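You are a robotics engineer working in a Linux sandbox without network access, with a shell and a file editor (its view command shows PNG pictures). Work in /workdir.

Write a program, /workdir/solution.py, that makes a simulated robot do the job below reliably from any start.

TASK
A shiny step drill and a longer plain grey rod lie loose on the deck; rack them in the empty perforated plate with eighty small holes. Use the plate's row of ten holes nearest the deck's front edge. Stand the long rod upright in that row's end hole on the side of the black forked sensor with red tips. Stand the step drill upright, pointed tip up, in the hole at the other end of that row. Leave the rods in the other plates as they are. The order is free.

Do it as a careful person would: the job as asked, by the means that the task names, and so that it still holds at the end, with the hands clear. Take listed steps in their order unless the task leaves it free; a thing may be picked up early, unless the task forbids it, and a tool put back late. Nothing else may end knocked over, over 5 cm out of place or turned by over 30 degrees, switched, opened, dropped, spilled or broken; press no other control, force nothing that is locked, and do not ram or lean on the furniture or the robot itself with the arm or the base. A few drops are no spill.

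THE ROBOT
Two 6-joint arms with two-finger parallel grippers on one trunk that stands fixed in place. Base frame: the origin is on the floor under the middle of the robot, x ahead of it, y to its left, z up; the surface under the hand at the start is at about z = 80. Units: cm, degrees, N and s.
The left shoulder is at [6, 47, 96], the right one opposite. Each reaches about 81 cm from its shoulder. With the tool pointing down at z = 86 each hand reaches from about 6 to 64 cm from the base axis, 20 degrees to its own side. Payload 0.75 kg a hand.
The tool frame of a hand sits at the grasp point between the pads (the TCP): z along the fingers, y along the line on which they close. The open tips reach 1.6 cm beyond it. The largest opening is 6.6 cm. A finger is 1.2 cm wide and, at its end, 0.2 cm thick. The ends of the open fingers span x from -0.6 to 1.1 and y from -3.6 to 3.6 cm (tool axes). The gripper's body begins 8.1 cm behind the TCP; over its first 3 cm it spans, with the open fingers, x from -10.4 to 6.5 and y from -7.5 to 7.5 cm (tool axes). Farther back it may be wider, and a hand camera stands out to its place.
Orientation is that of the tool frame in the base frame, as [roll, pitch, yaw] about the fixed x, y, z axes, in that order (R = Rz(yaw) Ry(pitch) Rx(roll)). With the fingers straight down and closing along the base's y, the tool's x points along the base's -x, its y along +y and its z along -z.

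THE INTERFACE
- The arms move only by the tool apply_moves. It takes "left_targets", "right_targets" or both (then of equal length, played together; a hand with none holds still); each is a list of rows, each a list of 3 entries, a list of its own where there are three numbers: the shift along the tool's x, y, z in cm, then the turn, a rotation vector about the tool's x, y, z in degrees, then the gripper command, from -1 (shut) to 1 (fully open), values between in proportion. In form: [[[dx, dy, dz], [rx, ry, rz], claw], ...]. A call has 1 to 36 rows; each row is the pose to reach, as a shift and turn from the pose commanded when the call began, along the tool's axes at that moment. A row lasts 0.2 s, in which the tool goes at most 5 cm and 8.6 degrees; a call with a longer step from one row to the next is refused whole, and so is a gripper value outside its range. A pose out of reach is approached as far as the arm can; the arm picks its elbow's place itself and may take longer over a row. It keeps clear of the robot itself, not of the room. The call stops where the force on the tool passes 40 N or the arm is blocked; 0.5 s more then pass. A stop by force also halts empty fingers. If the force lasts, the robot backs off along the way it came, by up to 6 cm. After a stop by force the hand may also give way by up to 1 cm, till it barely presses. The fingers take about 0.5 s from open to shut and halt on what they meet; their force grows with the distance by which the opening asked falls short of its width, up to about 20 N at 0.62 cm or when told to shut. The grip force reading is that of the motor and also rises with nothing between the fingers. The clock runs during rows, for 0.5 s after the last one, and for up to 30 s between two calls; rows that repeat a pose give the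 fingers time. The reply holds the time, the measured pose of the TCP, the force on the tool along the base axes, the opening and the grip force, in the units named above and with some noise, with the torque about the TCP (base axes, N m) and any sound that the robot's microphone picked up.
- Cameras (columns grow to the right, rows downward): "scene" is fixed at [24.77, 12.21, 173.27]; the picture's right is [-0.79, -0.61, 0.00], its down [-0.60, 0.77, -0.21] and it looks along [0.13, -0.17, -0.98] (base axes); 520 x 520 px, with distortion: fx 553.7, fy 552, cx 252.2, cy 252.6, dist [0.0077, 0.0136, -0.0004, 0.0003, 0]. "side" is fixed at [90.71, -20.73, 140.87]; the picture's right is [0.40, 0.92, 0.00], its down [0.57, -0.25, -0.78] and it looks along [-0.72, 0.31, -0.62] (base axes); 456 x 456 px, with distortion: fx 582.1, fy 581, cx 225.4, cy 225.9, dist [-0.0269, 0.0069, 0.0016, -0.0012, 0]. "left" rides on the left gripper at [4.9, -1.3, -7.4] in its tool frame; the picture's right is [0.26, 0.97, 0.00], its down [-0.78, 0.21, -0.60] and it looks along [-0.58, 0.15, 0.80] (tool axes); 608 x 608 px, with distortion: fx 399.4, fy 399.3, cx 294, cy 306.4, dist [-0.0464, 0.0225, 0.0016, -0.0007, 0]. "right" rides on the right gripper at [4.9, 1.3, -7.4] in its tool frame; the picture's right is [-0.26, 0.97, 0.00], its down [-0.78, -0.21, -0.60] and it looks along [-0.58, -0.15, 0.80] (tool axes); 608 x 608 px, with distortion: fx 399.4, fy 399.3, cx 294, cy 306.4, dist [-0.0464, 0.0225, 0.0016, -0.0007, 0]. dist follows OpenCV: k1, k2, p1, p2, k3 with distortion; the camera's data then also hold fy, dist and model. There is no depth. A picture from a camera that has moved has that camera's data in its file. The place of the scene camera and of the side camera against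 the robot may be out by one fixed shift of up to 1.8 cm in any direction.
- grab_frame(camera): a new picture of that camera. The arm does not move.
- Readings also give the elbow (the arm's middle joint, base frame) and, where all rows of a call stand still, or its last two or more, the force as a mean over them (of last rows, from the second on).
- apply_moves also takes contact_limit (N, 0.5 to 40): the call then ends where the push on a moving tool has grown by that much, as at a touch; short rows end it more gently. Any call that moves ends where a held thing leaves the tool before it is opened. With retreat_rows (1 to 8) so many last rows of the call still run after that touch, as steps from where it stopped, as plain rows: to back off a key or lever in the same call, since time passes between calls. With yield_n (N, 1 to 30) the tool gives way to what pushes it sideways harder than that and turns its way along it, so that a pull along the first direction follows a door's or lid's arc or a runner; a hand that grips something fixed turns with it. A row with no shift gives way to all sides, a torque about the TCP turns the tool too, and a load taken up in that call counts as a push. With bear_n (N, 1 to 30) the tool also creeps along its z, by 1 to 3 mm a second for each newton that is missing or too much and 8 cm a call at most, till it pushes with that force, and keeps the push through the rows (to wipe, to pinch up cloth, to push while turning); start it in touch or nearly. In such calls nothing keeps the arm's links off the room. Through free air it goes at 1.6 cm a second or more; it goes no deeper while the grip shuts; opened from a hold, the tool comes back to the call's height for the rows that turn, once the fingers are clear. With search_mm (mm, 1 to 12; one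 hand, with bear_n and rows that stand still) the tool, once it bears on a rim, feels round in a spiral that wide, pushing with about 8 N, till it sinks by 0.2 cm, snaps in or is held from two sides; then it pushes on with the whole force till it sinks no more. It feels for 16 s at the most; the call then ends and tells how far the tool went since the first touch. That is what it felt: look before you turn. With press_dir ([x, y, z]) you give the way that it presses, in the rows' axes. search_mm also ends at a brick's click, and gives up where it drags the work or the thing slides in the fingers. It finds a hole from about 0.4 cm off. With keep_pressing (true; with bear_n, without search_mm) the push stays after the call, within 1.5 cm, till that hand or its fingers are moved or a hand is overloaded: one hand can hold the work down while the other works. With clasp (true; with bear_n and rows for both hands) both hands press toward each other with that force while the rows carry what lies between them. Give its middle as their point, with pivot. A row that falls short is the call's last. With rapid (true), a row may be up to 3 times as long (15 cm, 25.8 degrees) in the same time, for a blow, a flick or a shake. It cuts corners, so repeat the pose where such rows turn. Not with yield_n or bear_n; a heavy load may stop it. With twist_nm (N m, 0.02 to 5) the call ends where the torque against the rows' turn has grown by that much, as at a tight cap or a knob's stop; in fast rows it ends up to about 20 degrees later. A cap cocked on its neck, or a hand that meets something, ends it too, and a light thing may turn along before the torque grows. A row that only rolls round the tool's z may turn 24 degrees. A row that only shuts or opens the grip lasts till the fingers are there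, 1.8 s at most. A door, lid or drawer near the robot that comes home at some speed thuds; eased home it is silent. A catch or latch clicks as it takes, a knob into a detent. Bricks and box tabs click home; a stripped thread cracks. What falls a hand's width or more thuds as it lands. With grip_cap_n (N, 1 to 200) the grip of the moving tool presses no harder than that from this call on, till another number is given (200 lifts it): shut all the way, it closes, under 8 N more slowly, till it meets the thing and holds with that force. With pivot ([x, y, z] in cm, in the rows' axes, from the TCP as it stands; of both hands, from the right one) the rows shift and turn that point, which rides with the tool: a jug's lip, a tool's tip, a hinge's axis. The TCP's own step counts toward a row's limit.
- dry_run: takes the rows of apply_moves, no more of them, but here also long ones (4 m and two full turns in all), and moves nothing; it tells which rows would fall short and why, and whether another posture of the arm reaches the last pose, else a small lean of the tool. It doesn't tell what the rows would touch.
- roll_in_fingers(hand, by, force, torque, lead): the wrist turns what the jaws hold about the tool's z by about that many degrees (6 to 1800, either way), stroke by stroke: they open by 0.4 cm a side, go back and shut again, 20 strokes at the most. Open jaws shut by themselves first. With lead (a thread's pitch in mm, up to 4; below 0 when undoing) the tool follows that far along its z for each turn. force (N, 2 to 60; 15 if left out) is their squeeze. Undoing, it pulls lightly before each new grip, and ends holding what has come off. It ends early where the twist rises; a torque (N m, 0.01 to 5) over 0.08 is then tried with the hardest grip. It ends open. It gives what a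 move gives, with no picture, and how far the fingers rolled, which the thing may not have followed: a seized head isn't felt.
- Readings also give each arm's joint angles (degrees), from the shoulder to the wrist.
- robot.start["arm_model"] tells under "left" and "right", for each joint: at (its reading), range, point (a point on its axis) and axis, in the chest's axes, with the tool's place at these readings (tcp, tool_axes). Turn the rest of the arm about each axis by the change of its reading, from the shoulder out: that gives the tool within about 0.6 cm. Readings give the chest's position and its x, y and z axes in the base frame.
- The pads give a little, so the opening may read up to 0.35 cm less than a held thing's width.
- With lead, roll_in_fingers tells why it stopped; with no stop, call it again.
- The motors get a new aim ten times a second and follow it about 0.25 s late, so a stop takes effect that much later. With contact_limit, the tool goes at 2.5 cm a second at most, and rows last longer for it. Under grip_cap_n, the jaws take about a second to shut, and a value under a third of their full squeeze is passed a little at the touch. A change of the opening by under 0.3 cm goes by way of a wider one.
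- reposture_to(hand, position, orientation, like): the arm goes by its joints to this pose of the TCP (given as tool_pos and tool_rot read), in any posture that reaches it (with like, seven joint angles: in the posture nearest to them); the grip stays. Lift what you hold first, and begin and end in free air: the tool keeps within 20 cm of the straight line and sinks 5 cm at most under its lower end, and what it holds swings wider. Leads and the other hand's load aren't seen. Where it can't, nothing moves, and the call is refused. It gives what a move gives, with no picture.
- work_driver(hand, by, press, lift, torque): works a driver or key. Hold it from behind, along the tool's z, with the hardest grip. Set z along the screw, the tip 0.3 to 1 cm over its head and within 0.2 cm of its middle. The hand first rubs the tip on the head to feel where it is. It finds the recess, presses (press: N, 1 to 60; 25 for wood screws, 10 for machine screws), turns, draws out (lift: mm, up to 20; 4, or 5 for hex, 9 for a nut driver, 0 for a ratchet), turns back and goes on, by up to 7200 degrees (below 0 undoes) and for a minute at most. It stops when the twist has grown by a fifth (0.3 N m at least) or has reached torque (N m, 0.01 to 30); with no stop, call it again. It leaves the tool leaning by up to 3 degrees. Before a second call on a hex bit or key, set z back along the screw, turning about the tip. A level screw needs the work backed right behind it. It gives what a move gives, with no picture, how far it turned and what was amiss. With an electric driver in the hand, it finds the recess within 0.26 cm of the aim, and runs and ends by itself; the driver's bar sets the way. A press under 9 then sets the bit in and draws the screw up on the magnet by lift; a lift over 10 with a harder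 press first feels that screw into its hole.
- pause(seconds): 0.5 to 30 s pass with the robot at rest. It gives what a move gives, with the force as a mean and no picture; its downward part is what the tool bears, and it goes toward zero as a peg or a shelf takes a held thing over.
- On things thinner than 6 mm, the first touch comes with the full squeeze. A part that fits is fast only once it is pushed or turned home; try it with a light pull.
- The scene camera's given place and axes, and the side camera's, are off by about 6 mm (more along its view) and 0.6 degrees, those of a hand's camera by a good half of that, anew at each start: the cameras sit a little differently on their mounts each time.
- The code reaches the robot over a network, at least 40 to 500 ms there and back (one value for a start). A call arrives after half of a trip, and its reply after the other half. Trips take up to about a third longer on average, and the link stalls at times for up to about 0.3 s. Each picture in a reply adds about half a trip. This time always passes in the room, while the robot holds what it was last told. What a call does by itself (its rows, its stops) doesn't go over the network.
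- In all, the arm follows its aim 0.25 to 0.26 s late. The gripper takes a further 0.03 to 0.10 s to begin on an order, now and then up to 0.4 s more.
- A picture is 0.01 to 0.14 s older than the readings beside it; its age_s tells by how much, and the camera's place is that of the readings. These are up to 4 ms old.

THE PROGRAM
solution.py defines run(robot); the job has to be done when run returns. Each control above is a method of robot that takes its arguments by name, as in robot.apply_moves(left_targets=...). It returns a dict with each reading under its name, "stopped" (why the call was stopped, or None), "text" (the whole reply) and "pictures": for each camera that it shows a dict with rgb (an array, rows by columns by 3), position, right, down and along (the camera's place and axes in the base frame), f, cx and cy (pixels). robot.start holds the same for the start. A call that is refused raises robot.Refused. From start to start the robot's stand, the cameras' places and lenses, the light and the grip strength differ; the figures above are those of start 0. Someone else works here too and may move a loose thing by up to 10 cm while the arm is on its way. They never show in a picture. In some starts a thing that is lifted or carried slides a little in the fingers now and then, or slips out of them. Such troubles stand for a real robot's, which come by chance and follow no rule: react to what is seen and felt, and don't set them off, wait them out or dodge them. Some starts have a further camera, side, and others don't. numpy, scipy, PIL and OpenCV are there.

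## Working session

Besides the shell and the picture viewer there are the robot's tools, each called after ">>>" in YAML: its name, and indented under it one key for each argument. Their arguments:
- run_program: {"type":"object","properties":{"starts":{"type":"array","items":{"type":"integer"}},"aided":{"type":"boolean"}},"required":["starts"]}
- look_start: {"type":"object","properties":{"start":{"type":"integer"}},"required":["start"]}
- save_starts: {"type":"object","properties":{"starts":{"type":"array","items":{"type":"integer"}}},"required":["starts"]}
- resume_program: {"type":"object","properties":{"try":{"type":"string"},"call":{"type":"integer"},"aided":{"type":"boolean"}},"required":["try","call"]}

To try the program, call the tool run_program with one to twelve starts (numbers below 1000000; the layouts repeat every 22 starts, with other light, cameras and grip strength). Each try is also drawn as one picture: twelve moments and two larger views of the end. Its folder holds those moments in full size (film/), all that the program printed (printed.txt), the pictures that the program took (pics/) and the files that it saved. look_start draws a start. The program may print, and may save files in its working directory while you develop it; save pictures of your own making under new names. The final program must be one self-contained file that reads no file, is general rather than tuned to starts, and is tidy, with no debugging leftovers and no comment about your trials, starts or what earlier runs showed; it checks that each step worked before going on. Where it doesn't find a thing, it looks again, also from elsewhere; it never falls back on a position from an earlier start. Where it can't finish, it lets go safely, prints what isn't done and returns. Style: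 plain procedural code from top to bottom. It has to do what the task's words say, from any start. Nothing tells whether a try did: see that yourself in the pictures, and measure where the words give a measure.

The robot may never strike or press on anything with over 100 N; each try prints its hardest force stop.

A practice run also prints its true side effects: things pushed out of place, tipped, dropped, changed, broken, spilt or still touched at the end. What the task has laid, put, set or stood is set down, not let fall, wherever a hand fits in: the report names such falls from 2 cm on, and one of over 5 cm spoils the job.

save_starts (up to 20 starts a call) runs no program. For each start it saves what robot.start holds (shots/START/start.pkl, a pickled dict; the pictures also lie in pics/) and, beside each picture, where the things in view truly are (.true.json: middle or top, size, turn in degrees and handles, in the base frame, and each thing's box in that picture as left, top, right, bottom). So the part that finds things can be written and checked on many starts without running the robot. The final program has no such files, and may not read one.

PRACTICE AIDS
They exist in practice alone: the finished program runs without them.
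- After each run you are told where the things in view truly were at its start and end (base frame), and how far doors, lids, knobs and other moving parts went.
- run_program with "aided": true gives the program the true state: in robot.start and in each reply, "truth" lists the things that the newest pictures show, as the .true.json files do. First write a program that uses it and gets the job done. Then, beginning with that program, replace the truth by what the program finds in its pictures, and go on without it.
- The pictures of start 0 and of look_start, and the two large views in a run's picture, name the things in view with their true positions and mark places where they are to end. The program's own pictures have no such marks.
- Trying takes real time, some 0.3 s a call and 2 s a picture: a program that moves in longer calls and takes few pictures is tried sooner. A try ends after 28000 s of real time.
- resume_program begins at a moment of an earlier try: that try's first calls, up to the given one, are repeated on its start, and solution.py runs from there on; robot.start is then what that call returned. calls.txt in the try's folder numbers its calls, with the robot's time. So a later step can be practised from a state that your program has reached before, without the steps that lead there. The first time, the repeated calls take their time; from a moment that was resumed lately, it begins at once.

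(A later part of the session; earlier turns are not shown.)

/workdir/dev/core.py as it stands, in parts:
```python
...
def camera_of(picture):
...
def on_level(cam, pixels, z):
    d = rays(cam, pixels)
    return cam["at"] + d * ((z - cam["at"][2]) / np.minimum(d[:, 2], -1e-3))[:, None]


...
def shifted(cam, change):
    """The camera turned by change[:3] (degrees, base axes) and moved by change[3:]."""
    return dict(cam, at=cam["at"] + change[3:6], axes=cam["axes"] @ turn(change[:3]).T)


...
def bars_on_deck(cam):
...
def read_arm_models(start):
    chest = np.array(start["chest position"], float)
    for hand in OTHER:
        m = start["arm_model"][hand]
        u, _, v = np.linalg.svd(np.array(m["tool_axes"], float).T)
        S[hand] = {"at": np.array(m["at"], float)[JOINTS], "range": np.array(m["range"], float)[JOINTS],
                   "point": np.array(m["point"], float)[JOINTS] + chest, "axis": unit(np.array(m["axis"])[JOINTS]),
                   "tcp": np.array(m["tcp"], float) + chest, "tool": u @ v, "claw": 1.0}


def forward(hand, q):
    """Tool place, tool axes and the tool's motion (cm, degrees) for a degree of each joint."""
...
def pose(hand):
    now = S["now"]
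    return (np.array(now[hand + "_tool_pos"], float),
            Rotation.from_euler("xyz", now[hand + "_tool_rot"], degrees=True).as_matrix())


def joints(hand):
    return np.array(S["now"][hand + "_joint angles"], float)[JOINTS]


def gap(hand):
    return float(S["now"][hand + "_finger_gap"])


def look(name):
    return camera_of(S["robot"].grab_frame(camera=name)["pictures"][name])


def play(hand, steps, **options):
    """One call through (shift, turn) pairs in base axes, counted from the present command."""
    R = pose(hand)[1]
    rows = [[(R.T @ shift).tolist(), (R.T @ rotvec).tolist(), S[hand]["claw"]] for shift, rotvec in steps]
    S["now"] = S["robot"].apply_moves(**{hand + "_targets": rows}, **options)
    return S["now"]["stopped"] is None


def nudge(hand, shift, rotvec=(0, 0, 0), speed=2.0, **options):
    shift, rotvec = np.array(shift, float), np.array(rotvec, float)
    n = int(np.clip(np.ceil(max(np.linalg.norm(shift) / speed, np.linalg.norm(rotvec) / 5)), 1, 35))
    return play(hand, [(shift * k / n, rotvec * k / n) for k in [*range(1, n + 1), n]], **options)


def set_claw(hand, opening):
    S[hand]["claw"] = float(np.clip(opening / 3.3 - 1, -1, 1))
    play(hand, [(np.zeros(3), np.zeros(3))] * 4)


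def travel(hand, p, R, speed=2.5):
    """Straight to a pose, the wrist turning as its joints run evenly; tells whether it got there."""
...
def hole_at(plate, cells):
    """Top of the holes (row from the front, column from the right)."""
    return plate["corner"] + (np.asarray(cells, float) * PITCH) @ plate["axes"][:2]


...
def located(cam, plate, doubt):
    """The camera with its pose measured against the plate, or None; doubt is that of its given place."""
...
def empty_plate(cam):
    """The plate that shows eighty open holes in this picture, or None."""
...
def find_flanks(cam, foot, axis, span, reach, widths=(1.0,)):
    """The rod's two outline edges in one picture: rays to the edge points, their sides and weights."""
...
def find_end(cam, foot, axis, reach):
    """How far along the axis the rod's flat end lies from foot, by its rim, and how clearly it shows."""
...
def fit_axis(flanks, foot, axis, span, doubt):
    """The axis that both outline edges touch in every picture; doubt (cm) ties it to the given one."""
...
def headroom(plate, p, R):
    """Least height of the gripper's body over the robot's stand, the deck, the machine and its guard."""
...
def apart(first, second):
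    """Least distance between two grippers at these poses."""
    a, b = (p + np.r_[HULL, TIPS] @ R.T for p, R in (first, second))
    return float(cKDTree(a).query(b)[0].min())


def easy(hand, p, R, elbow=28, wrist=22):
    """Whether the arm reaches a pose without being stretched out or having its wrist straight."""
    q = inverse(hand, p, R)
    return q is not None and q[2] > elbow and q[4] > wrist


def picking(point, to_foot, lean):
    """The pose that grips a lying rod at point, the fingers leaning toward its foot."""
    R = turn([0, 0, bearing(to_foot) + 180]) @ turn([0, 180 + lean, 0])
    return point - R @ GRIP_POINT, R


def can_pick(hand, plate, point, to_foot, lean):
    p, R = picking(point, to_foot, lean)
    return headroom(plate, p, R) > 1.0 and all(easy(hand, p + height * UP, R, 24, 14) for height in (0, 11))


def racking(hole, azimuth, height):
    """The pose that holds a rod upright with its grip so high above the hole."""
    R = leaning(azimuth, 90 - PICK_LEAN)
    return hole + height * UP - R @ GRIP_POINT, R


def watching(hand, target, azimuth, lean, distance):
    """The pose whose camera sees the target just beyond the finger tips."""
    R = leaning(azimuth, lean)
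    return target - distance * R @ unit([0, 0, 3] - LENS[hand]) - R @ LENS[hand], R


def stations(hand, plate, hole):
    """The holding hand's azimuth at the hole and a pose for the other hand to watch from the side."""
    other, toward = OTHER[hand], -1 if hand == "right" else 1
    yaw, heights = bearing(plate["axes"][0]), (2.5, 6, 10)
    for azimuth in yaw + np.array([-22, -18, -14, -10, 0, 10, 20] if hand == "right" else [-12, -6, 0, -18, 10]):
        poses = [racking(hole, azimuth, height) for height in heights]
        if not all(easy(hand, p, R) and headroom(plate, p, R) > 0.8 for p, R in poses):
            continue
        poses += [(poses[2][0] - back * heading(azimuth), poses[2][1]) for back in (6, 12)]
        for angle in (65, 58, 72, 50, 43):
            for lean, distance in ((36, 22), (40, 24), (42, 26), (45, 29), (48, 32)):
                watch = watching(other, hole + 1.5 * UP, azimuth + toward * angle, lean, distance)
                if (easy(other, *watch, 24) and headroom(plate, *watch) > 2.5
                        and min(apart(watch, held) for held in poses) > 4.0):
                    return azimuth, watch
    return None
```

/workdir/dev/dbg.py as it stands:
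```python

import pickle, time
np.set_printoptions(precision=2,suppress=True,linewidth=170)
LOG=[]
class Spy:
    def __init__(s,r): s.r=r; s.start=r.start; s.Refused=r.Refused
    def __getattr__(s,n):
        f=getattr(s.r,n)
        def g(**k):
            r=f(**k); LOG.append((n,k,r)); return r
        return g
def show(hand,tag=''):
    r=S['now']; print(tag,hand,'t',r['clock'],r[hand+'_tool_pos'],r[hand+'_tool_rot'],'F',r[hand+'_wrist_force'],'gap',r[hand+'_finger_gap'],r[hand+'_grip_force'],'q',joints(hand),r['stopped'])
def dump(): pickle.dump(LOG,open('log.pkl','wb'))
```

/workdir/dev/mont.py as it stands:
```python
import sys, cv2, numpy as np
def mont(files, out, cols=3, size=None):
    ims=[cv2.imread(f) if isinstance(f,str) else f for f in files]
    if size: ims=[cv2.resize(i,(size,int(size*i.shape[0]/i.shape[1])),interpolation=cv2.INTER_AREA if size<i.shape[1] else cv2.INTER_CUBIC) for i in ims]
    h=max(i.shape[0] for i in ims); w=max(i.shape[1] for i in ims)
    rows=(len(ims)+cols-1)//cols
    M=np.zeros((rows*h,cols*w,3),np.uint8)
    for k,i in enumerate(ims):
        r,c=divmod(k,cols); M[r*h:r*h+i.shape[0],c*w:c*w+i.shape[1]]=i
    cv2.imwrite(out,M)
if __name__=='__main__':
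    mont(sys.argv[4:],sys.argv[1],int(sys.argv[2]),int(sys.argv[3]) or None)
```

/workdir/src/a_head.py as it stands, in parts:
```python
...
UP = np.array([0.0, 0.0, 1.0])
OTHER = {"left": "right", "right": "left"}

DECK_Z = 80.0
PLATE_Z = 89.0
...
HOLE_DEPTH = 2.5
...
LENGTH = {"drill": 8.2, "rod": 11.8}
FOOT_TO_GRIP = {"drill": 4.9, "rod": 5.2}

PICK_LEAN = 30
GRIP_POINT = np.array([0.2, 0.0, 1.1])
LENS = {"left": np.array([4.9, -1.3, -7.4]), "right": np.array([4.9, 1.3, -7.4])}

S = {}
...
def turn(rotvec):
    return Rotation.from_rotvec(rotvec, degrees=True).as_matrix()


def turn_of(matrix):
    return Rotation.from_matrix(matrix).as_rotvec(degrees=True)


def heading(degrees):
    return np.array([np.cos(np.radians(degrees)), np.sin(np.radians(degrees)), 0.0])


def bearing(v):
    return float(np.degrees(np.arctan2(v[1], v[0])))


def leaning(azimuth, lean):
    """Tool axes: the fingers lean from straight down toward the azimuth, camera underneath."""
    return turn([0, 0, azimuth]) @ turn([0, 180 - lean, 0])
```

```bash
cd /workdir; python3 - <<'E'
s=open('/workdir/src/g_plan.py').read()
s=s[:s.index('def stations')]+'''def stations(hand, plate, hole):
    """The holding hand's azimuth at the hole and a pose for the other hand to watch from the side."""
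    other = OTHER[hand]
    for azimuth in bearing(plate["axes"][0]) + np.array(APPROACHES[hand]):
        poses = [racking(hole, azimuth, height) for height in (2.5, 5.5, 8.5)]
        if not all(easy(hand, p, R, 24, 20) for p, R in poses):
            continue
        poses += [(poses[2][0] - back * heading(azimuth), poses[2][1]) for back in (6, 12)]
        for angle in (65, 58, 72, 50, 43):
            for lean, distance in ((40, 24), (42, 26), (45, 29), (48, 32)):
                watch = watching(other, hole + 1.5 * UP, azimuth + SIDE[hand] * angle, lean, distance)
                if (easy(other, *watch, 24, 20) and headroom(plate, *watch) > 2.5
                        and min(apart(watch, held) for held in poses) > 4.0):
                    return azimuth, watch
    return None, None


'''
s=s.replace('def easy(hand, p, R, elbow=28, wrist=22):','def easy(hand, p, R, elbow, wrist):')
open('/workdir/src/g_plan.py','w').write(s)
s=open('/workdir/src/a_head.py').read()
s=s.replace('''OTHER = {"left": "right", "right": "left"}
''','''OTHER = {"left": "right", "right": "left"}
SIDE = {"left": 1, "right": -1}
''').replace('''PICK_LEAN = 30
''','''PICK_LEAN = 30
APPROACHES = {"left": (-12, -6, 0, -18, 10), "right": (-24, -21, -18, -15, -12)}
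''')
open('/workdir/src/a_head.py','w').write(s)
E
cat > src/h_find.py <<'E'
# ---------------------------------------------------------------- looking for things

def park(hand):
    travel(hand, np.array([28, 32 * SIDE[hand], 108.0]), leaning(-20 * SIDE[hand], 0), 3.5)


def views_of_machine():
    """Pictures that may show the plate: the first ones, then new ones from elsewhere."""
    first = S["robot"].start["pictures"]
    fixed = [name for name in ("scene", "side") if name in first]
    for name in fixed + list(OTHER):
        yield camera_of(first[name])
    for hand in OTHER:
        park(hand)
    for name in fixed:
        yield look(name)
    for hand, x, y in (("left", 38, 0), ("right", 42, -10), ("left", 38, 15), ("right", 36, -22), ("left", 36, 28)):
        travel(hand, np.array([x, y, 108.0]), leaning(0, 22))
        yield look(hand)
        park(hand)


def red_tips_side(cams, plate):
    """The side of the plate on which the sensor's red tips show, or None."""
    votes = {"left": 0, "right": 0}
    for cam in cams:
        rgb = cam["rgb"].astype(float)
        red = (rgb[..., 0] > 1.45 * rgb[..., 1:].max(-1) + 12).astype(np.uint8)
        _, _, stats, middles = cv2.connectedComponentsWithStats(red)
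        for middle in middles[1:][stats[1:, cv2.CC_STAT_AREA] >= 12]:
            ahead, aside, _ = plate["axes"] @ (on_level(cam, middle, PLATE_Z - HOLE_DEPTH)[0] - hole_at(plate, (3.5, 4.5)))
            if abs(ahead) < 13 and 11 < abs(aside) < 27:
                votes["left" if aside > 0 else "right"] += 1
    side = max(votes, key=votes.get)
    return side if votes[side] >= votes[OTHER[side]] + 2 else None


def find_plate():
    """The empty plate and the side of it that the sensor is on; None for what isn't found."""
    cams, plate, side = [], None, None
    for cam in views_of_machine():
        cams.append(cam)
        plate = plate or empty_plate(cam)
        side = plate and red_tips_side(cams, plate)
        if side:
            break
    return plate, side


def lying(kind, hand):
    """The drill or the rod as this hand's camera shows it on the deck, placed by its known length."""
    cam = look(hand)
    bars = [bar for bar in bars_on_deck(cam) if abs(bar["length"] / LENGTH[kind] - 1) < 0.15]
    if not bars:
        return None
    bar = max(bars, key=lambda bar: bar["contrast"])
    return dict(bar, middle=cam["at"] + (bar["middle"] - cam["at"]) * LENGTH[kind] / bar["length"])


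def search_deck(kind, hand, plate):
    """Looks over the deck from several places, first with this hand, then with the other."""
    middle = hole_at(plate, (0, 4.5))[1]
    for seeker in (hand, OTHER[hand]):
        park(OTHER[seeker])
        for x, aside in ((27, 9), (33, 20), (22, 0), (25, 30)):
            travel(seeker, np.array([x, middle + SIDE[seeker] * aside, 107]), leaning(0, 0), 3.5)
            bar = lying(kind, seeker)
            if bar:
                return bar
    return None


E
cat > src/i_pick.py <<'E'
# ---------------------------------------------------------------- picking up and laying down

def holding(hand):
    return S[hand]["claw"] == -1 and 0.5 < gap(hand) < 1.4


def grip_on(kind, bar, lean):
    """Where to take a lying piece: near its foot for racking, by its middle for moving it."""
    return bar["middle"] + bar["to_foot"] * (LENGTH[kind] / 2 - FOOT_TO_GRIP[kind] if lean else 0)


def touch_deck(hand, z):
    """Down till the fingers touch; z is where the tool should be by then."""
    for _ in range(3):
        nudge(hand, (z - 1.8 - pose(hand)[0][2]) * UP, speed=0.25, contact_limit=5)
        if pose(hand)[0][2] < z + 0.9:
            break


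def pick_up(kind, hand, plate, bar, lean):
    """Looks again on the way down, grips the piece and lifts it; tells whether it is in the fingers."""
    set_claw(hand, 6.6)
    height = 11
    for _ in range(6):
        p, R = picking(grip_on(kind, bar, lean), bar["to_foot"], lean)
        if not travel(hand, p + height * UP, R):
            return False
        seen = lying(kind, hand)
        if seen is None:
            return False
        if (kind == "rod" or not lean) and seen["to_foot"] @ bar["to_foot"] < 0:
            seen["to_foot"] = -seen["to_foot"]
        moved = np.linalg.norm(seen["middle"] - bar["middle"]) + 8 * np.linalg.norm(seen["to_foot"] - bar["to_foot"])
        bar = seen
        if height < 11 and moved < 2:
            break
        if moved > 5 and not can_pick(hand, plate, grip_on(kind, bar, lean), bar["to_foot"], lean):
            return False
        height = 11 if moved > 5 else 6
    else:
        return False
    p, R = picking(grip_on(kind, bar, lean), bar["to_foot"], lean)
    set_claw(hand, 3.6)
    travel(hand, p + 2.0 * UP, R, 1.2)
    touch_deck(hand, p[2])
    set_claw(hand, 0)
    if not holding(hand):
        set_claw(hand, 3.6)
    nudge(hand, 11 * UP, speed=1.2)
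    return holding(hand)


def lay_down(hand, point, to_foot, lean):
    """Lays what the hand holds on the deck and lifts the open fingers."""
    p, R = picking(point, to_foot, lean)
    travel(hand, p + 12 * UP, R)
    travel(hand, p + 3.5 * UP, R, 1.2)
    if holding(hand):
        touch_deck(hand, p[2])
    set_claw(hand, 3.0)
    nudge(hand, 12 * UP)
    set_claw(hand, 6.6)


E
cat > src/j_rack.py <<'E'
# ---------------------------------------------------------------- racking

def true_view(hand, plate):
    """The hand's picture with the camera's true pose, and whether the plate in it has told that pose."""
    cam, arm = look(hand), S[hand]
    known = arm["error"] is not None
    guess = shifted(cam, arm["error"]) if known else cam
    true = located(guess, plate, 0.6 if known else 2.0)
    if true:
        arm["error"] = np.r_[turn_of(true["axes"].T @ cam["axes"]), true["at"] - cam["at"]]
    return dict(true or guess, given=cam), true is not None


def true_pose(hand, view):
    p, R = pose(hand)
    twist = view["axes"].T @ view["given"]["axes"]
    return view["at"] + twist @ (p - view["given"]["at"]), twist @ R


def measure_rod(views, foot, axis, grip):
    """Foot and axis of the held piece from the holder's view and, if given, the watcher's; and how clear they are."""
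    for reaches, widths in ((((0.6, 0.4), (1.1, 0.6)), np.linspace(0.88, 1.12, 9)),
                            (((0.1, 0.1), (0.15, 0.15)), (0.97, 1.0, 1.03))):
        span = (0.2, float(np.clip((grip - foot) @ axis - 1.0, 1.5, 4.2)))
        flanks = [find_flanks(view, foot, axis, span, reach, widths if view is views[0] else (1.0,))
                  for view, reach in zip(views, reaches)]
        foot, axis = fit_axis(flanks, foot, axis, span, 0.4)
        ends = [find_end(view, foot, axis, 1.2) for view in views]
        slide, strength = max(ends, key=lambda end: end[1])
        if strength > 0.35:
            foot = foot + slide * axis
    print("   clear", [round(f["clear"], 2) for f in flanks], "ends", np.round(ends, 2).tolist())
    return foot, axis, min(f["clear"] for f in flanks)


def measure_hold(kind, hand):
    """Foot and axis of the piece in the axes of the holder's camera, and how far the foot is from the grip."""
    cam, (p, R) = look(hand), pose(hand)
    grip, axis = p + R @ GRIP_POINT, R @ leaning(0, 90 - PICK_LEAN).T @ UP
    foot, axis, clear = measure_rod([cam], grip - FOOT_TO_GRIP[kind] * axis, axis, grip)
    print("hold", R.T @ (foot - p), R.T @ axis, (grip - foot) @ axis)
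    return {"foot": cam["axes"] @ (foot - cam["at"]), "axis": cam["axes"] @ axis,
            "free": (grip - foot) @ axis, "clear": clear}


def come_down_to(hand, shift, rotvec):
    """A small move that ends on the way down, so that each joint trails its command as it will in the hole."""
    J = forward(hand, joints(hand))[2]
    rising = np.linalg.solve(J, [0, 0, 1.0, 0, 0, 0])
    detour = J @ (1.6 * rising + 0.7 * np.sign(rising))
    goal = np.r_[shift, rotvec]
    n = int(max(3, np.linalg.norm(rotvec) / 3, np.linalg.norm(shift)))
    way = [(goal + detour) * k / n for k in range(1, n + 1)]
    way += [goal + detour * part for part in (1, 0.8, 0.6, 0.42, 0.27, 0.15, 0.06, 0, 0)]
    return play(hand, [(step[:3], step[3:]) for step in way])


def sight(hand, plate, hold):
    own, sure = true_view(hand, plate)
    side, sure_too = true_view(OTHER[hand], plate)
    p, R = true_pose(hand, own)
    foot, axis = own["at"] + hold["foot"] @ own["axes"], hold["axis"] @ own["axes"]
    foot, axis, clear = measure_rod([own, side], foot, axis, p + R @ GRIP_POINT)
    hold.update(foot=own["axes"] @ (foot - own["at"]), axis=own["axes"] @ axis)
    print("sight", sure, sure_too, "hold", hold["foot"], hold["axis"], "err", S[hand]["error"])
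    return foot, axis, p, R, sure and sure_too and clear > 0.3


def line_up(hand, plate, hole, azimuth, hold):
    height = 2.0
    for _ in range(10):
        foot, axis, p, R, sure = sight(hand, plate, hold)
        tilt = np.degrees(np.cross(axis, UP))
        print("LINE", foot - hole, "tilt", tilt, "az", bearing(R[:, 2]), azimuth); show(hand)
        off = np.linalg.norm((foot - hole)[:2])
        if sure and off < 0.05 and np.linalg.norm(tilt) < 0.8 and (foot - hole)[2] < 1.0:
            return foot
        if height > 1:
            tilt[2] = azimuth - bearing(R[:, 2])
        come_down_to(hand, hole + height * UP - foot + (turn(tilt) - np.eye(3)) @ (p - foot), tilt)
        height = 0.6
    return None


E
cat > dev/p2.py <<'E'
def tr(kind):
    for n,k,r in LOG[::-1]:
        for t in r.get('truth') or []:
            if t['name']=={'drill':'step drill','rod':'long carbide rod'}[kind]: return t['centre'],t['tilt']
def run(robot):
    robot=Spy(robot); S['robot']=robot; S['now']=robot.start; read_arm_models(robot.start)
    try:
        plate,side=find_plate(); print(plate,side)
        for kind,hand in (('drill',OTHER[side]),('rod',side)):
            hole=hole_at(plate,(0,9 if hand=='left' else 0))
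            az,watch=stations(hand,plate,hole); print(az,watch)
            for k in range(3):
                bar=search_deck(kind,hand,plate); print(bar)
                if kind=='rod' and bar['to_foot'][0]<0: bar['to_foot']*=-1
                ok=pick_up(kind,hand,plate,bar,PICK_LEAN); show(hand,'picked %s'%ok)
                if ok: break
            hold=measure_hold(kind,hand)
            p,R=racking(hole,az,hold['free']+3.5)
            travel(hand,p-15*heading(az)+2*UP,R); show(hand,'staged')
            travel(OTHER[hand],*watch); show(OTHER[hand],'watch')
            travel(hand,p,R,1.5); show(hand,'hover')
            S['left']['error']=S['right']['error']=None
            foot=line_up(hand,plate,hole,az,hold)
            if foot is None: return
            left=foot[2]-hole[2]+HOLE_DEPTH+0.4
            for k in range(5):
                nudge(hand,-left/5*UP,speed=0.15); show(hand,'down')
                own,s1=true_view(hand,plate); side_,s2=true_view(OTHER[hand],plate)
                print('  ',s1,s2,own['at']+hold['foot']@own['axes']-hole,np.degrees(np.cross(hold['axis']@own['axes'],UP)),tr(kind))
            set_claw(hand,3.0); show(hand,'open'); look(hand); look(OTHER[hand])
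            nudge(hand,-6*heading(az)+3*UP,speed=0.8); show(hand,'back'); look(hand); look(OTHER[hand]); print(tr(kind))
            nudge(hand,-6*heading(az)+6*UP); set_claw(hand,6.6)
            park(OTHER[hand]); park(hand)
    finally: dump()
E
cat > dev/mk.sh <<'E'
cd /workdir; cat src/[a-j]_*.py > dev/core.py
E
sed -i 's/"tool": u @ v, "claw": 1.0}/"tool": u @ v, "claw": 1.0, "error": None}/' src/d_arm.py
sh dev/mk.sh; cat dev/core.py dev/dbg.py dev/p2.py > solution.py; python3 -c "import solution"
```

```text
(no output)
```

>>> run_program:
  starts: [0]
  aided: true

```text
start 0: the program ran to its end; ended at 212 s after 140 calls; force stops 0; side effects: none; picture: runs/007_start0/film.png
truly, at the start (base frame, cm): long carbide rod middle [30.6, 10.0, 80.5], turned -90.0 degrees; plate D row 1 hole 1 top [56.2, 8.3, 86.5], turned -89.0 degrees; step drill middle [32.4, -8.0, 80.5], turned -90.0 degrees; plate D row 1 hole 10 top [56.4, -7.2, 86.5], turned -89.0 degrees; eighty-hole perforated plate middle [62.4, 0.6, 87.6], turned -89.0 degrees; jaws drawer middle [40.2, 23.5, 68.7], slid to 0.0 (shut 0.0, open 42.0); green start button middle [48.6, -38.5, 85.0], slid to -0.0 (shut 0.0, open 0.4)
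truly, at the end (base frame, cm): long carbide rod middle [30.6, 10.0, 80.5], turned -90.0 degrees; plate D row 1 hole 1 top [56.2, 8.3, 86.5], turned -89.0 degrees; step drill middle [29.4, -18.2, 80.6], turned 63.0 degrees; plate D row 1 hole 10 top [56.4, -7.2, 86.5], turned -89.0 degrees; eighty-hole perforated plate middle [62.4, 0.6, 87.6], turned -89.0 degrees; thin carbide rod middle [78.8, 7.8, 90.7], turned -90.0 degrees; thin carbide rod middle [78.8, 6.1, 90.7], turned -53.0 degrees; thin carbide rod middle [78.8, 4.4, 90.7], turned -16.0 degrees; thin carbide rod middle [78.8, 2.7, 90.7], turned 21.0 degrees; thin carbide rod middle [78.7, 1.0, 90.7], turned 58.0 degrees; thin carbide rod middle [80.6, 7.8, 90.7], turned -90.0 degrees; thin carbide rod middle [78.7, -0.8, 90.7], turned 95.0 degrees; thin carbide rod middle [78.7, -2.5, 90.7], turned 132.0 degrees; thin carbide rod middle [78.6, -4.2, 90.7], turned 169.0 degrees; thin carbide rod middle [78.6, -5.9, 90.7], turned -154.0 degrees; thin carbide rod middle [78.6, -7.6, 90.7], turned -117.0 degrees
truly, parts that move: jaws drawer slides from 0 (shut) to 420 (open) mm: 0 at the start, 0 to 0 on the way, 0 at the end; green start button slides from 0 (shut) to 4 (open) mm: -0 at the start, -0 to -0 on the way, -0 at the end; black stop button slides from 0 (shut) to 4 (open) mm: -0 at the start, -0 to -0 on the way, -0 at the end; blue count clear button slides from 0 (shut) to 4 (open) mm: -0 at the start, -0 to -0 on the way, -0 at the end; collets drawer slides from 0 (shut) to 420 (open) mm: 0 at the start, 0 to 0 on the way, 0 at the end; console emergency stop slides from 0 (shut) to 8 (open) mm: 0 at the start, 0 to 0 on the way, 0 at the end; cell light switch turns from 0 (shut) to 90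 (open) degrees: 90 at the start, 90 to 90 on the way, 90 at the end
2  0.  ] az -11.27345263022299 -10.841317926403462
 left t 184.5 [55.01, 10.58, 94.01] [-180.0, 59.1, 171.0] F [-1.8, 1.0, 2.4] gap 6.6 0.1 q [ 46.4  30.5  88.6 -77.3  32.3  96.5] None
   clear [0.38, 0.36] ends [[1.19, 0.72], [0.03, 0.82]]
sight True True hold [ 1.14 -5.21 12.01] [-0.25  0.96 -0.11] err [-1.35 -1.89 -2.31 -1.26 -2.07  0.54]
LINE [ 0.44 -0.15  1.27] tilt [ 2.19 17.16 -0.  ] az -12.540222391194952 -10.841317926403462
 left t 188.1 [53.88, 10.62, 93.61] [-176.7, 63.7, 173.9] F [0.2, -1.9, 4.0] gap 6.6 0.1 q [ 47.8  29.7  94.  -92.4  33.5 113.5] None
   clear [0.61, 0.3] ends [[-0.85, 0.41], [0.03, 0.9]]
sight True True hold [ 1.53 -4.71 11.73] [-0.29  0.91  0.29] err [-0.62 -2.87 -0.64 -0.79 -1.69  0.48]
LINE [0.38 1.14 1.13] tilt [ -4.42 -21.2    0.  ] az -11.550305645968903 -10.841317926403462
 left t 192.2 [54.78, 10.5, 93.9] [-177.2, 46.4, 173.0] F [0.7, -0.4, 5.7] gap 6.6 0.0 q [ 44.4  30.8  80.9 -43.8  35.4  65.2] None
   clear [0.73, 0.35] ends [[0.16, 0.77], [-0.01, 0.8]]
sight False True hold [ 1.11 -4.28 12.65] [-0.29  0.95 -0.09] err [-0.62 -2.87 -0.64 -0.79 -1.69  0.48]
LINE [ 0.65 -0.38  1.41] tilt [ 0.95 20.79 -0.  ] az -11.966734498734906 -10.841317926403462
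 left t 196.7 [52.92, 9.57, 92.23] [-172.1, 67.9, 177.2] F [2.1, -1.9, 6.6] gap 6.6 0.1 q [  49.6   31.8   96.7 -105.7   36.6  128.8] None
   clear [0.21, 0.29] ends [[0.0, 0.9], [0.11, 0.77]]
sight True True hold [ 1.14 -4.37 12.98] [-0.35  0.93 -0.14] err [-0.7  -2.56 -0.79 -0.88 -1.73  0.51]
LINE [ 0.29  0.08 -0.19] tilt [-3.93  2.36  0.  ] az -13.801942102120275 -10.841317926403462
 left t 200.9 [53.54, 10.04, 92.32] [-172.6, 46.6, 177.2] F [4.5, -5.4, 3.1] gap 6.6 0.0 q [ 45.3  30.4  85.1 -48.2  31.7  73.9] None
   clear [0.27, 0.52] ends [[-0.01, 0.89], [-0.67, 0.76]]
sight True True hold [ 1.07 -4.34 13.77] [-0.29  0.96 -0.03] err [-0.53 -2.5  -0.64 -0.86 -1.65  0.47]
LINE [0.7  0.14 0.41] tilt [ 3.29 -6.1   0.  ] az -17.2507936307385 -10.841317926403462
 left t 204.5 [53.33, 10.32, 93.18] [-167.0, 44.2, -178.5] F [4.5, -6.4, 3.7] gap 6.6 0.1 q [ 44.   28.4  86.  -41.1  29.7  69.9] None
   clear [0.37, 0.39] ends [[-0.86, 0.73], [-0.05, 0.75]]
sight True True hold [ 1.46 -4.25 14.16] [-0.43  0.83 -0.34] err [-0.97 -2.4  -1.22 -1.01 -1.81  0.55]
LINE [ 0.38 -0.08  1.3 ] tilt [-8.6  18.75  0.  ] az -14.52220158019491 -10.841317926403462
 left t 208.1 [52.29, 9.81, 93.54] [-171.3, 51.1, 178.1] F [1.5, -2.3, 3.4] gap 6.6 0.1 q [ 47.3  27.6  89.9 -60.2  30.6  86.3] None
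```

```bash
cd /workdir; cut -c1-220 runs/007_start0/printed.txt | head -50; head -60 runs/007_start0/calls.txt | cut -c1-200
```

```text
{'corner': array([56.36, -7.51, 89.  ]), 'axes': array([[ 1.  ,  0.02,  0.  ],
       [-0.02,  1.  ,  0.  ],
       [ 0.  ,  0.  ,  1.  ]])} left
-22.841317926403462 (array([53.71, 10.82, 98.48]), array([[-0.03,  1.  ,  0.03],
       [ 0.71,  0.04, -0.71],
       [-0.71,  0.  , -0.71]]))
{'middle': array([ 33.12, -10.48,  80.34]), 'to_foot': array([ 1.  , -0.07,  0.  ]), 'length': np.float64(8.14999999999997), 'flutes': np.float32(5.4598866), 'contrast': np.float32(68.055786)}
picked False right t 13.8 [31.74, -8.64, 87.16] [179.6, -29.9, -2.4] F [-1.6, -4.6, 4.6] gap 6.6 0.0 q [ 67.9  22.9 101.3 -37.1  51.6 -87.2] None
{'middle': array([35.62, -5.67, 80.54]), 'to_foot': array([ 0.93, -0.37,  0.  ]), 'length': np.float64(8.19999999999997), 'flutes': np.float32(6.4637804), 'contrast': np.float32(49.003826)}
picked True right t 43.1 [34.29, -2.8, 91.03] [178.1, -30.4, -21.7] F [3.6, 6.5, -8.3] gap 1.0 19.9 q [ 68.5  38.1  66.8 -31.1  79.2 -82.3] None
   clear [0.99] ends [[-0.0, 0.8]]
hold [ 3.88 -0.34  4.31] [-0.86  0.01 -0.5 ] 4.794843772120368
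staged right t 51.5 [41.64, -1.25, 101.0] [177.6, 60.7, 155.1] F [-5.0, -13.0, -0.4] gap 1.0 19.7 q [ 69.5  46.7  46.2 -60.7  90.2  94.6] None
watch left t 56.8 [53.58, 11.02, 98.42] [-179.1, 44.4, 93.1] F [-17.9, 9.1, -2.1] gap 6.6 0.0 q [ 25.   35.7  62.4  43.3  65.6 -75. ] None
hover right t 59.6 [55.62, -7.39, 97.88] [-179.3, 59.9, 157.4] F [-17.5, -22.5, -2.0] gap 1.0 20.0 q [ 54.   52.6  40.4 -59.7  77.5  85.7] None
   clear [0.51, 0.76] ends [[-0.01, 0.91], [-0.02, 0.78]]
sight True True hold [-1.32 -5.83 10.12] [0.23 0.97 0.1 ] err [-1.34  1.38  4.42 -1.44  0.2  -0.31]
LINE [-0.52 -0.14  3.05] tilt [ 2.04 -2.14  0.  ] az -20.024750594473932 -22.841317926403462
 right t 59.6 [55.62, -7.39, 97.88] [-179.3, 59.9, 157.4] F [-17.5, -22.5, -2.0] gap 1.0 20.0 q [ 54.   52.6  40.4 -59.7  77.5  85.7] None
   clear [0.54, 0.95] ends [[-0.0, 0.87], [-0.03, 0.81]]
sight True True hold [-1.31 -5.81 10.07] [0.23 0.97 0.12] err [-1.39  1.35  4.4  -1.41  0.25 -0.33]
LINE [-0.03  0.4   2.41] tilt [-1.38 -0.95  0.  ] az -20.620368601059187 -22.841317926403462
 right t 63.2 [55.95, -7.11, 97.24] [173.9, 60.4, 149.0] F [1.8, 4.8, 4.2] gap 1.0 20.0 q [ 54.   55.2  37.  -60.3  78.5  89.4] None
   clear [0.61, 0.92] ends [[0.01, 0.83], [-0.03, 0.85]]
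sight True True hold [-1.31 -5.84 10.04] [0.23 0.97 0.11] err [-1.36  1.63  4.47 -1.4   0.17 -0.43]
LINE [-0.02 -0.09  0.54] tilt [ 0.02  0.81 -0.  ] az -21.1240981379769 -22.841317926403462
 right t 66.9 [55.86, -7.44, 95.46] [175.2, 62.4, 150.0] F [1.8, 4.6, 4.5] gap 1.0 20.0 q [ 54.3  55.1  41.7 -63.2  77.   93.4] None
   clear [0.59, 0.93] ends [[-0.02, 0.81], [0.0, 0.86]]
sight True True hold [-1.4  -6.25 10.  ] [0.23 0.97 0.11] err [-1.25  1.57  4.59 -1.41  0.17 -0.39]
LINE [ 0.02  0.05 -0.04] tilt [-0.03 -0.07  0.  ] az -21.149488202807795 -22.841317926403462
 right t 70.5 [55.98, -7.28, 95.29] [176.1, 61.4, 150.8] F [3.6, 5.7, 4.4] gap 1.0 19.3 q [ 54.1  56.2  39.4 -61.9  77.6  91.7] None
   clear [0.58, 0.86] ends [[0.02, 0.83], [0.0, 0.87]]
sight True True hold [-1.49 -6.63  9.98] [0.22 0.97 0.1 ] err [-1.3   1.57  4.47 -1.44  0.18 -0.38]
LINE [-0.07  0.   -0.06] tilt [ 0.61 -0.06  0.  ] az -21.67944032642331 -22.841317926403462
 right t 74.2 [55.9, -7.28, 95.65] [177.4, 61.3, 151.9] F [6.0, 8.8, 3.6] gap 1.0 20.0 q [ 54.2  56.3  38.5 -61.7  78.3  90.4] None
   clear [0.6, 0.9] ends [[0.0, 0.84], [0.0, 0.87]]
sight True True hold [-1.44 -6.41 10.  ] [0.23 0.97 0.11] err [-1.27  1.54  4.53 -1.43  0.17 -0.35]
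LINE [-0.02 -0.03 -0.07] tilt [ 0.1  -0.91  0.  ] az -21.47037466481274 -22.841317926403462
 right t 77.8 [56.0, -7.36, 95.41] [177.2, 61.0, 151.8] F [10.6, 16.0, 1.5] gap 1.0 19.8 q [ 54.   56.2  38.8 -61.4  77.9  90.6] None
   clear [0.47, 0.69] ends [[-0.04, 0.86], [0.0, 0.88]]
sight True True hold [-1.6  -7.15  9.82] [0.22 0.97 0.13] err [-1.34  1.47  4.52 -1.38  0.17 -0.42]
LINE [ 0.04 -0.01 -0.06] tilt [-0.32 -0.62  0.  ] az -21.523171230172796 -22.841317926403462
 right t 81.5 [56.02, -7.33, 96.21] [176.7, 61.7, 151.2] F [4.1, 7.1, 0.3] gap 1.0 19.7 q [ 54.1  56.   38.1 -61.9  78.5  90.2] None
down right t 83.8 [56.04, -7.35, 95.99] [176.1, 61.7, 150.6] F [0.0, 1.2, 1.2] gap 1.0 19.6 q [ 54.1  56.   38.5 -62.   78.2  90.9] None
   True True [ 0.06  0.03 -0.27] [-0.53 -0.49  0.  ] ([56.5, -7.2, 94.2], 0)
down right t 85.9 [55.98, -7.43, 95.38] [175.9, 61.7, 150.4] F [9.1, 13.2, 1.3] gap 1.0 19.7 q [ 54.1  55.9  39.9 -62.3  77.6  92.2] None
   True True [-0.   -0.03 -0.87] [-0.69 -0.52  0.  ] ([56.5, -7.3, 93.6], 0)
down right t 88.1 [56.01, -7.45, 95.14] [175.1, 61.7, 149.6] F [5.3, 7.2, 3.4] gap 1.0 20.0 q [ 54.1  55.9  40.5 -62.5  77.2  93. ] None
   True True [ 0.05 -0.   -1.13] [-1.01 -0.35  0.  ] ([56.5, -7.3, 93.3], 0)
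down right t 90.3 [56.05, -7.46, 94.91] [174.8, 62.0, 149.4] F [-0.4, 1.7, 3.5] gap 1.0 20.4 q [ 54.1  55.9  41.1 -62.9  76.9  93.7] None
1 2.9 s apply_moves
2 4.0 s apply_moves
3 4.2 s grab_frame
4 5.8 s apply_moves
5 10.1 s apply_moves
6 12.3 s apply_moves
7 12.4 s grab_frame
8 13.8 s apply_moves
9 14.0 s grab_frame
10 15.1 s apply_moves
11 19.4 s apply_moves
12 21.6 s apply_moves
13 22.7 s apply_moves
14 22.8 s grab_frame
15 24.4 s apply_moves
16 28.7 s apply_moves
17 30.3 s apply_moves
18 31.3 s apply_moves
19 31.5 s grab_frame
20 32.9 s apply_moves
21 33.0 s grab_frame
22 34.8 s apply_moves
23 36.1 s apply_moves
24 38.6 s apply_moves
25 40.3 s apply_moves
26 43.1 s apply_moves
27 43.3 s grab_frame
28 47.8 s apply_moves
29 50.4 s apply_moves
30 51.5 s apply_moves
31 55.7 s apply_moves
32 56.8 s apply_moves
33 59.6 s apply_moves
34 59.8 s grab_frame
35 60.0 s grab_frame
36 63.2 s apply_moves
37 63.4 s grab_frame
38 63.6 s grab_frame
39 66.9 s apply_moves
40 67.0 s grab_frame
41 67.3 s grab_frame
42 70.5 s apply_moves
43 70.7 s grab_frame
44 71.0 s grab_frame
45 74.2 s apply_moves
46 74.3 s grab_frame
47 74.6 s grab_frame
48 77.8 s apply_moves
49 78.0 s grab_frame
50 78.2 s grab_frame
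51 81.5 s apply_moves
52 81.6 s grab_frame
53 81.9 s grab_frame
54 83.8 s apply_moves
55 83.9 s grab_frame
56 84.2 s grab_frame
57 85.9 s apply_moves
58 86.1 s grab_frame
59 86.3 s grab_frame
60 88.1 s apply_moves
```

View /workdir/runs/007_start0/film.png

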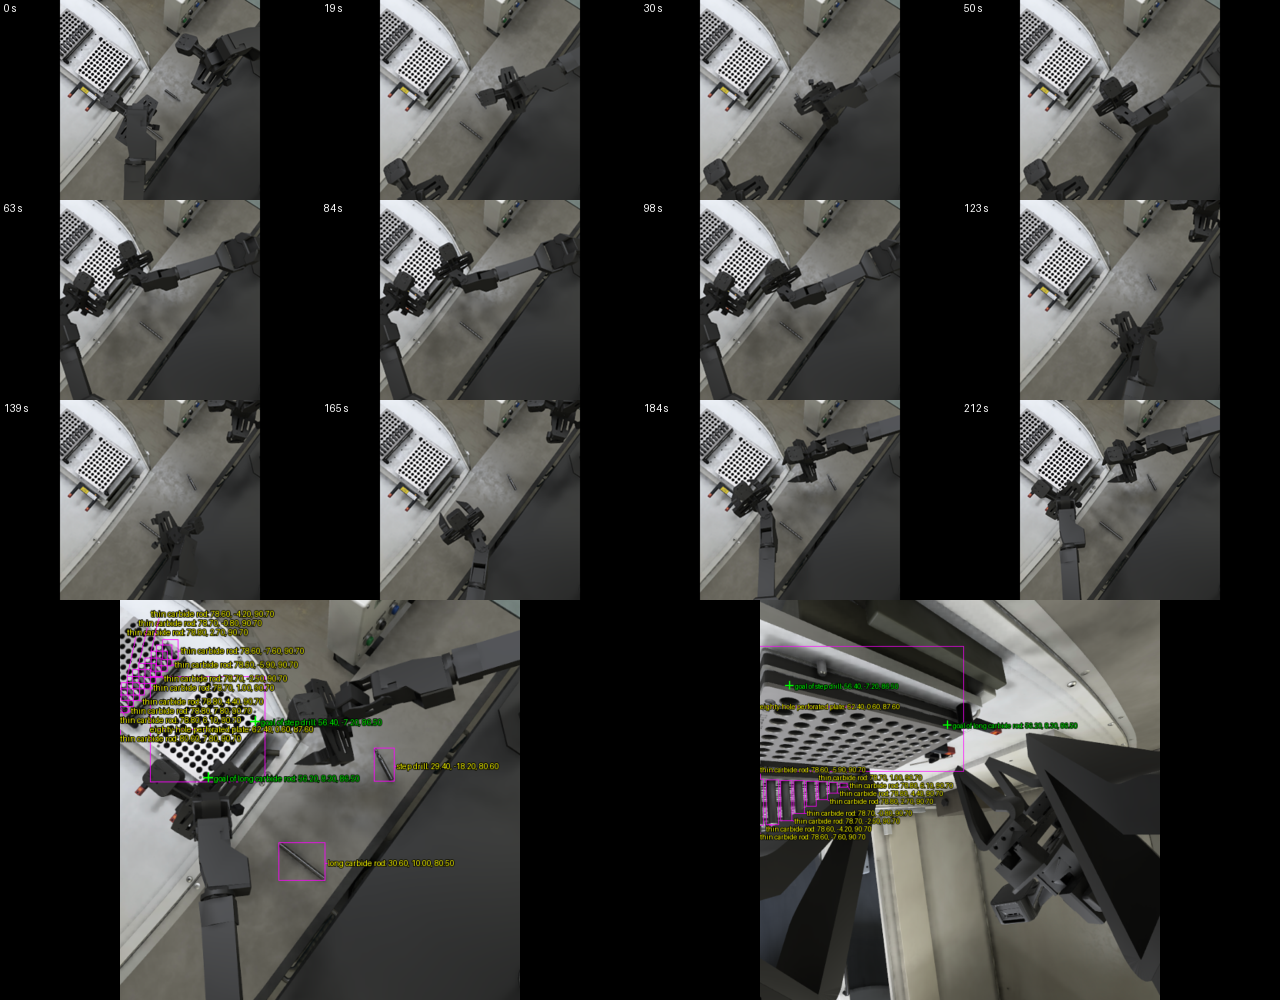

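```bash
cd /workdir; cut -c1-200 runs/007_start0/printed.txt | sed -n 50,68p; ls runs/007_start0/pics/*.png | xargs -n1 basename | tr '\n' ' ' | head -c 1300
```

```text
down right t 90.3 [56.05, -7.46, 94.91] [174.8, 62.0, 149.4] F [-0.4, 1.7, 3.5] gap 1.0 20.4 q [ 54.1  55.9  41.1 -62.9  76.9  93.7] None
   True True [ 0.11 -0.02 -1.35] [-1.02 -0.09  0.  ] ([56.5, -7.3, 93.1], 1)
down right t 92.5 [56.11, -7.44, 94.93] [174.4, 62.5, 149.2] F [6.1, 11.0, 7.9] gap 1.0 20.7 q [ 54.1  55.9  41.5 -63.5  76.5  94.2] None
   True True [ 0.25 -0.01 -1.36] [-0.92  0.47  0.  ] ([56.6, -7.3, 93.1], 1)
open right t 94.7 [56.1, -7.4, 94.65] [173.9, 62.3, 148.8] F [2.3, 5.4, 4.1] gap 3.0 0.0 q [ 54.1  55.9  41.8 -63.4  76.2  94.7] None
back right t 97.8 [50.83, -5.21, 94.97] [179.2, 62.3, 153.7] F [14.1, 22.2, -4.8] gap 3.0 0.1 q [ 59.7  53.2  46.2 -63.1  81.4  96.5] None
([29.4, -18.2, 80.6], 90)
-10.841317926403462 (array([43.67, -5.82, 98.48]), array([[-0.41, -0.81,  0.41],
       [-0.57,  0.59,  0.57],
       [-0.71,  0.  , -0.71]]))
{'middle': array([28.03,  9.89, 79.81]), 'to_foot': array([ 1.  , -0.05,  0.  ]), 'length': np.float64(11.549999999999958), 'flutes': np.float32(0.83625054), 'contrast': np.float32(26.35806)}
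picked False left t 125.0 [28.33, 9.64, 91.65] [179.5, -31.7, -1.5] F [2.2, -6.6, 3.1] gap 6.6 0.0 q [ 72.2  13.6 106.7 -37.6  54.1 -88.5] None
{'middle': array([28.04,  9.81, 79.81]), 'to_foot': array([ 1.  , -0.05,  0.  ]), 'length': np.float64(11.549999999999958), 'flutes': np.float32(0.86331856), 'contrast': np.float32(25.248192)}
picked False left t 141.1 [28.24, 9.66, 91.75] [179.5, -31.1, -1.3] F [1.9, -6.0, 4.1] gap 6.6 0.1 q [ 72.1  13.5 106.4 -36.7  54.5 -89. ] None
{'middle': array([28.13,  9.89, 79.66]), 'to_foot': array([ 1.  , -0.05,  0.  ]), 'length': np.float64(11.499999999999957), 'flutes': np.float32(0.9342392), 'contrast': np.float32(25.106495)}
picked False left t 157.3 [28.34, 9.74, 91.49] [179.4, -31.1, -1.2] F [2.3, -6.6, 2.6] gap 6.6 0.0 q [ 71.9  13.6 106.8 -36.9  53.9 -88.7] None
   clear [0.0] ends [[0.27, 0.22]]
hold [ 4.7  -0.04  3.7 ] [-0.87  0.01 -0.5 ] 5.200098607738434
staged left t 166.1 [40.31, 10.98, 100.0] [179.7, 60.0, 168.1] F [2.6, -2.4, -5.6] gap 6.6 0.1 q [ 61.9   9.3 109.9 -75.8  43.5 101.8] None
000_left.png 000_right.png 000_scene.png 000_side.png 003_right.png 009_right.png 011_right.png 017_right.png 024_right.png 026_right.png 034_right.png 043_right.png 044_left.png 047_right.png 048_left.png 050_right.png 051_left.png 054_right.png 055_left.png 057_right.png 058_left.png 061_right.png 062_left.png 064_right.png 065_left.png 068_right.png 069_left.png 071_right.png 072_left.png 074_right.png 075_left.png 078_right.png 079_left.png 081_right.png 082_left.png 084_right.png 085_left.png 088_right.png 089_left.png 100_left.png 105_left.png 110_left.png 115_left.png 120_left.png 125_left.png 126_left.png 134_left.png 135_right.png 138_left.png 139_right.png 141_left.png 142_right.png 145_left.png 146_right.png 148_left.png 149_right.png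 151_left.png 152_right.png 155_left.png 156_right.png 158_left.png 159_right.png 161_left.png 162_right.png 165_left.png 166_right.png 
```

```bash
cd /workdir; P=runs/007_start0/pics; python3 dev/mont.py dev/m2.png 4 320 $P/011_right.png $P/055_left.png $P/081_right.png $P/082_left.png $P/084_right.png $P/085_left.png $P/088_right.png $P/089_left.png $P/100_left.png $P/105_left.png
```

```text
(no output)
```

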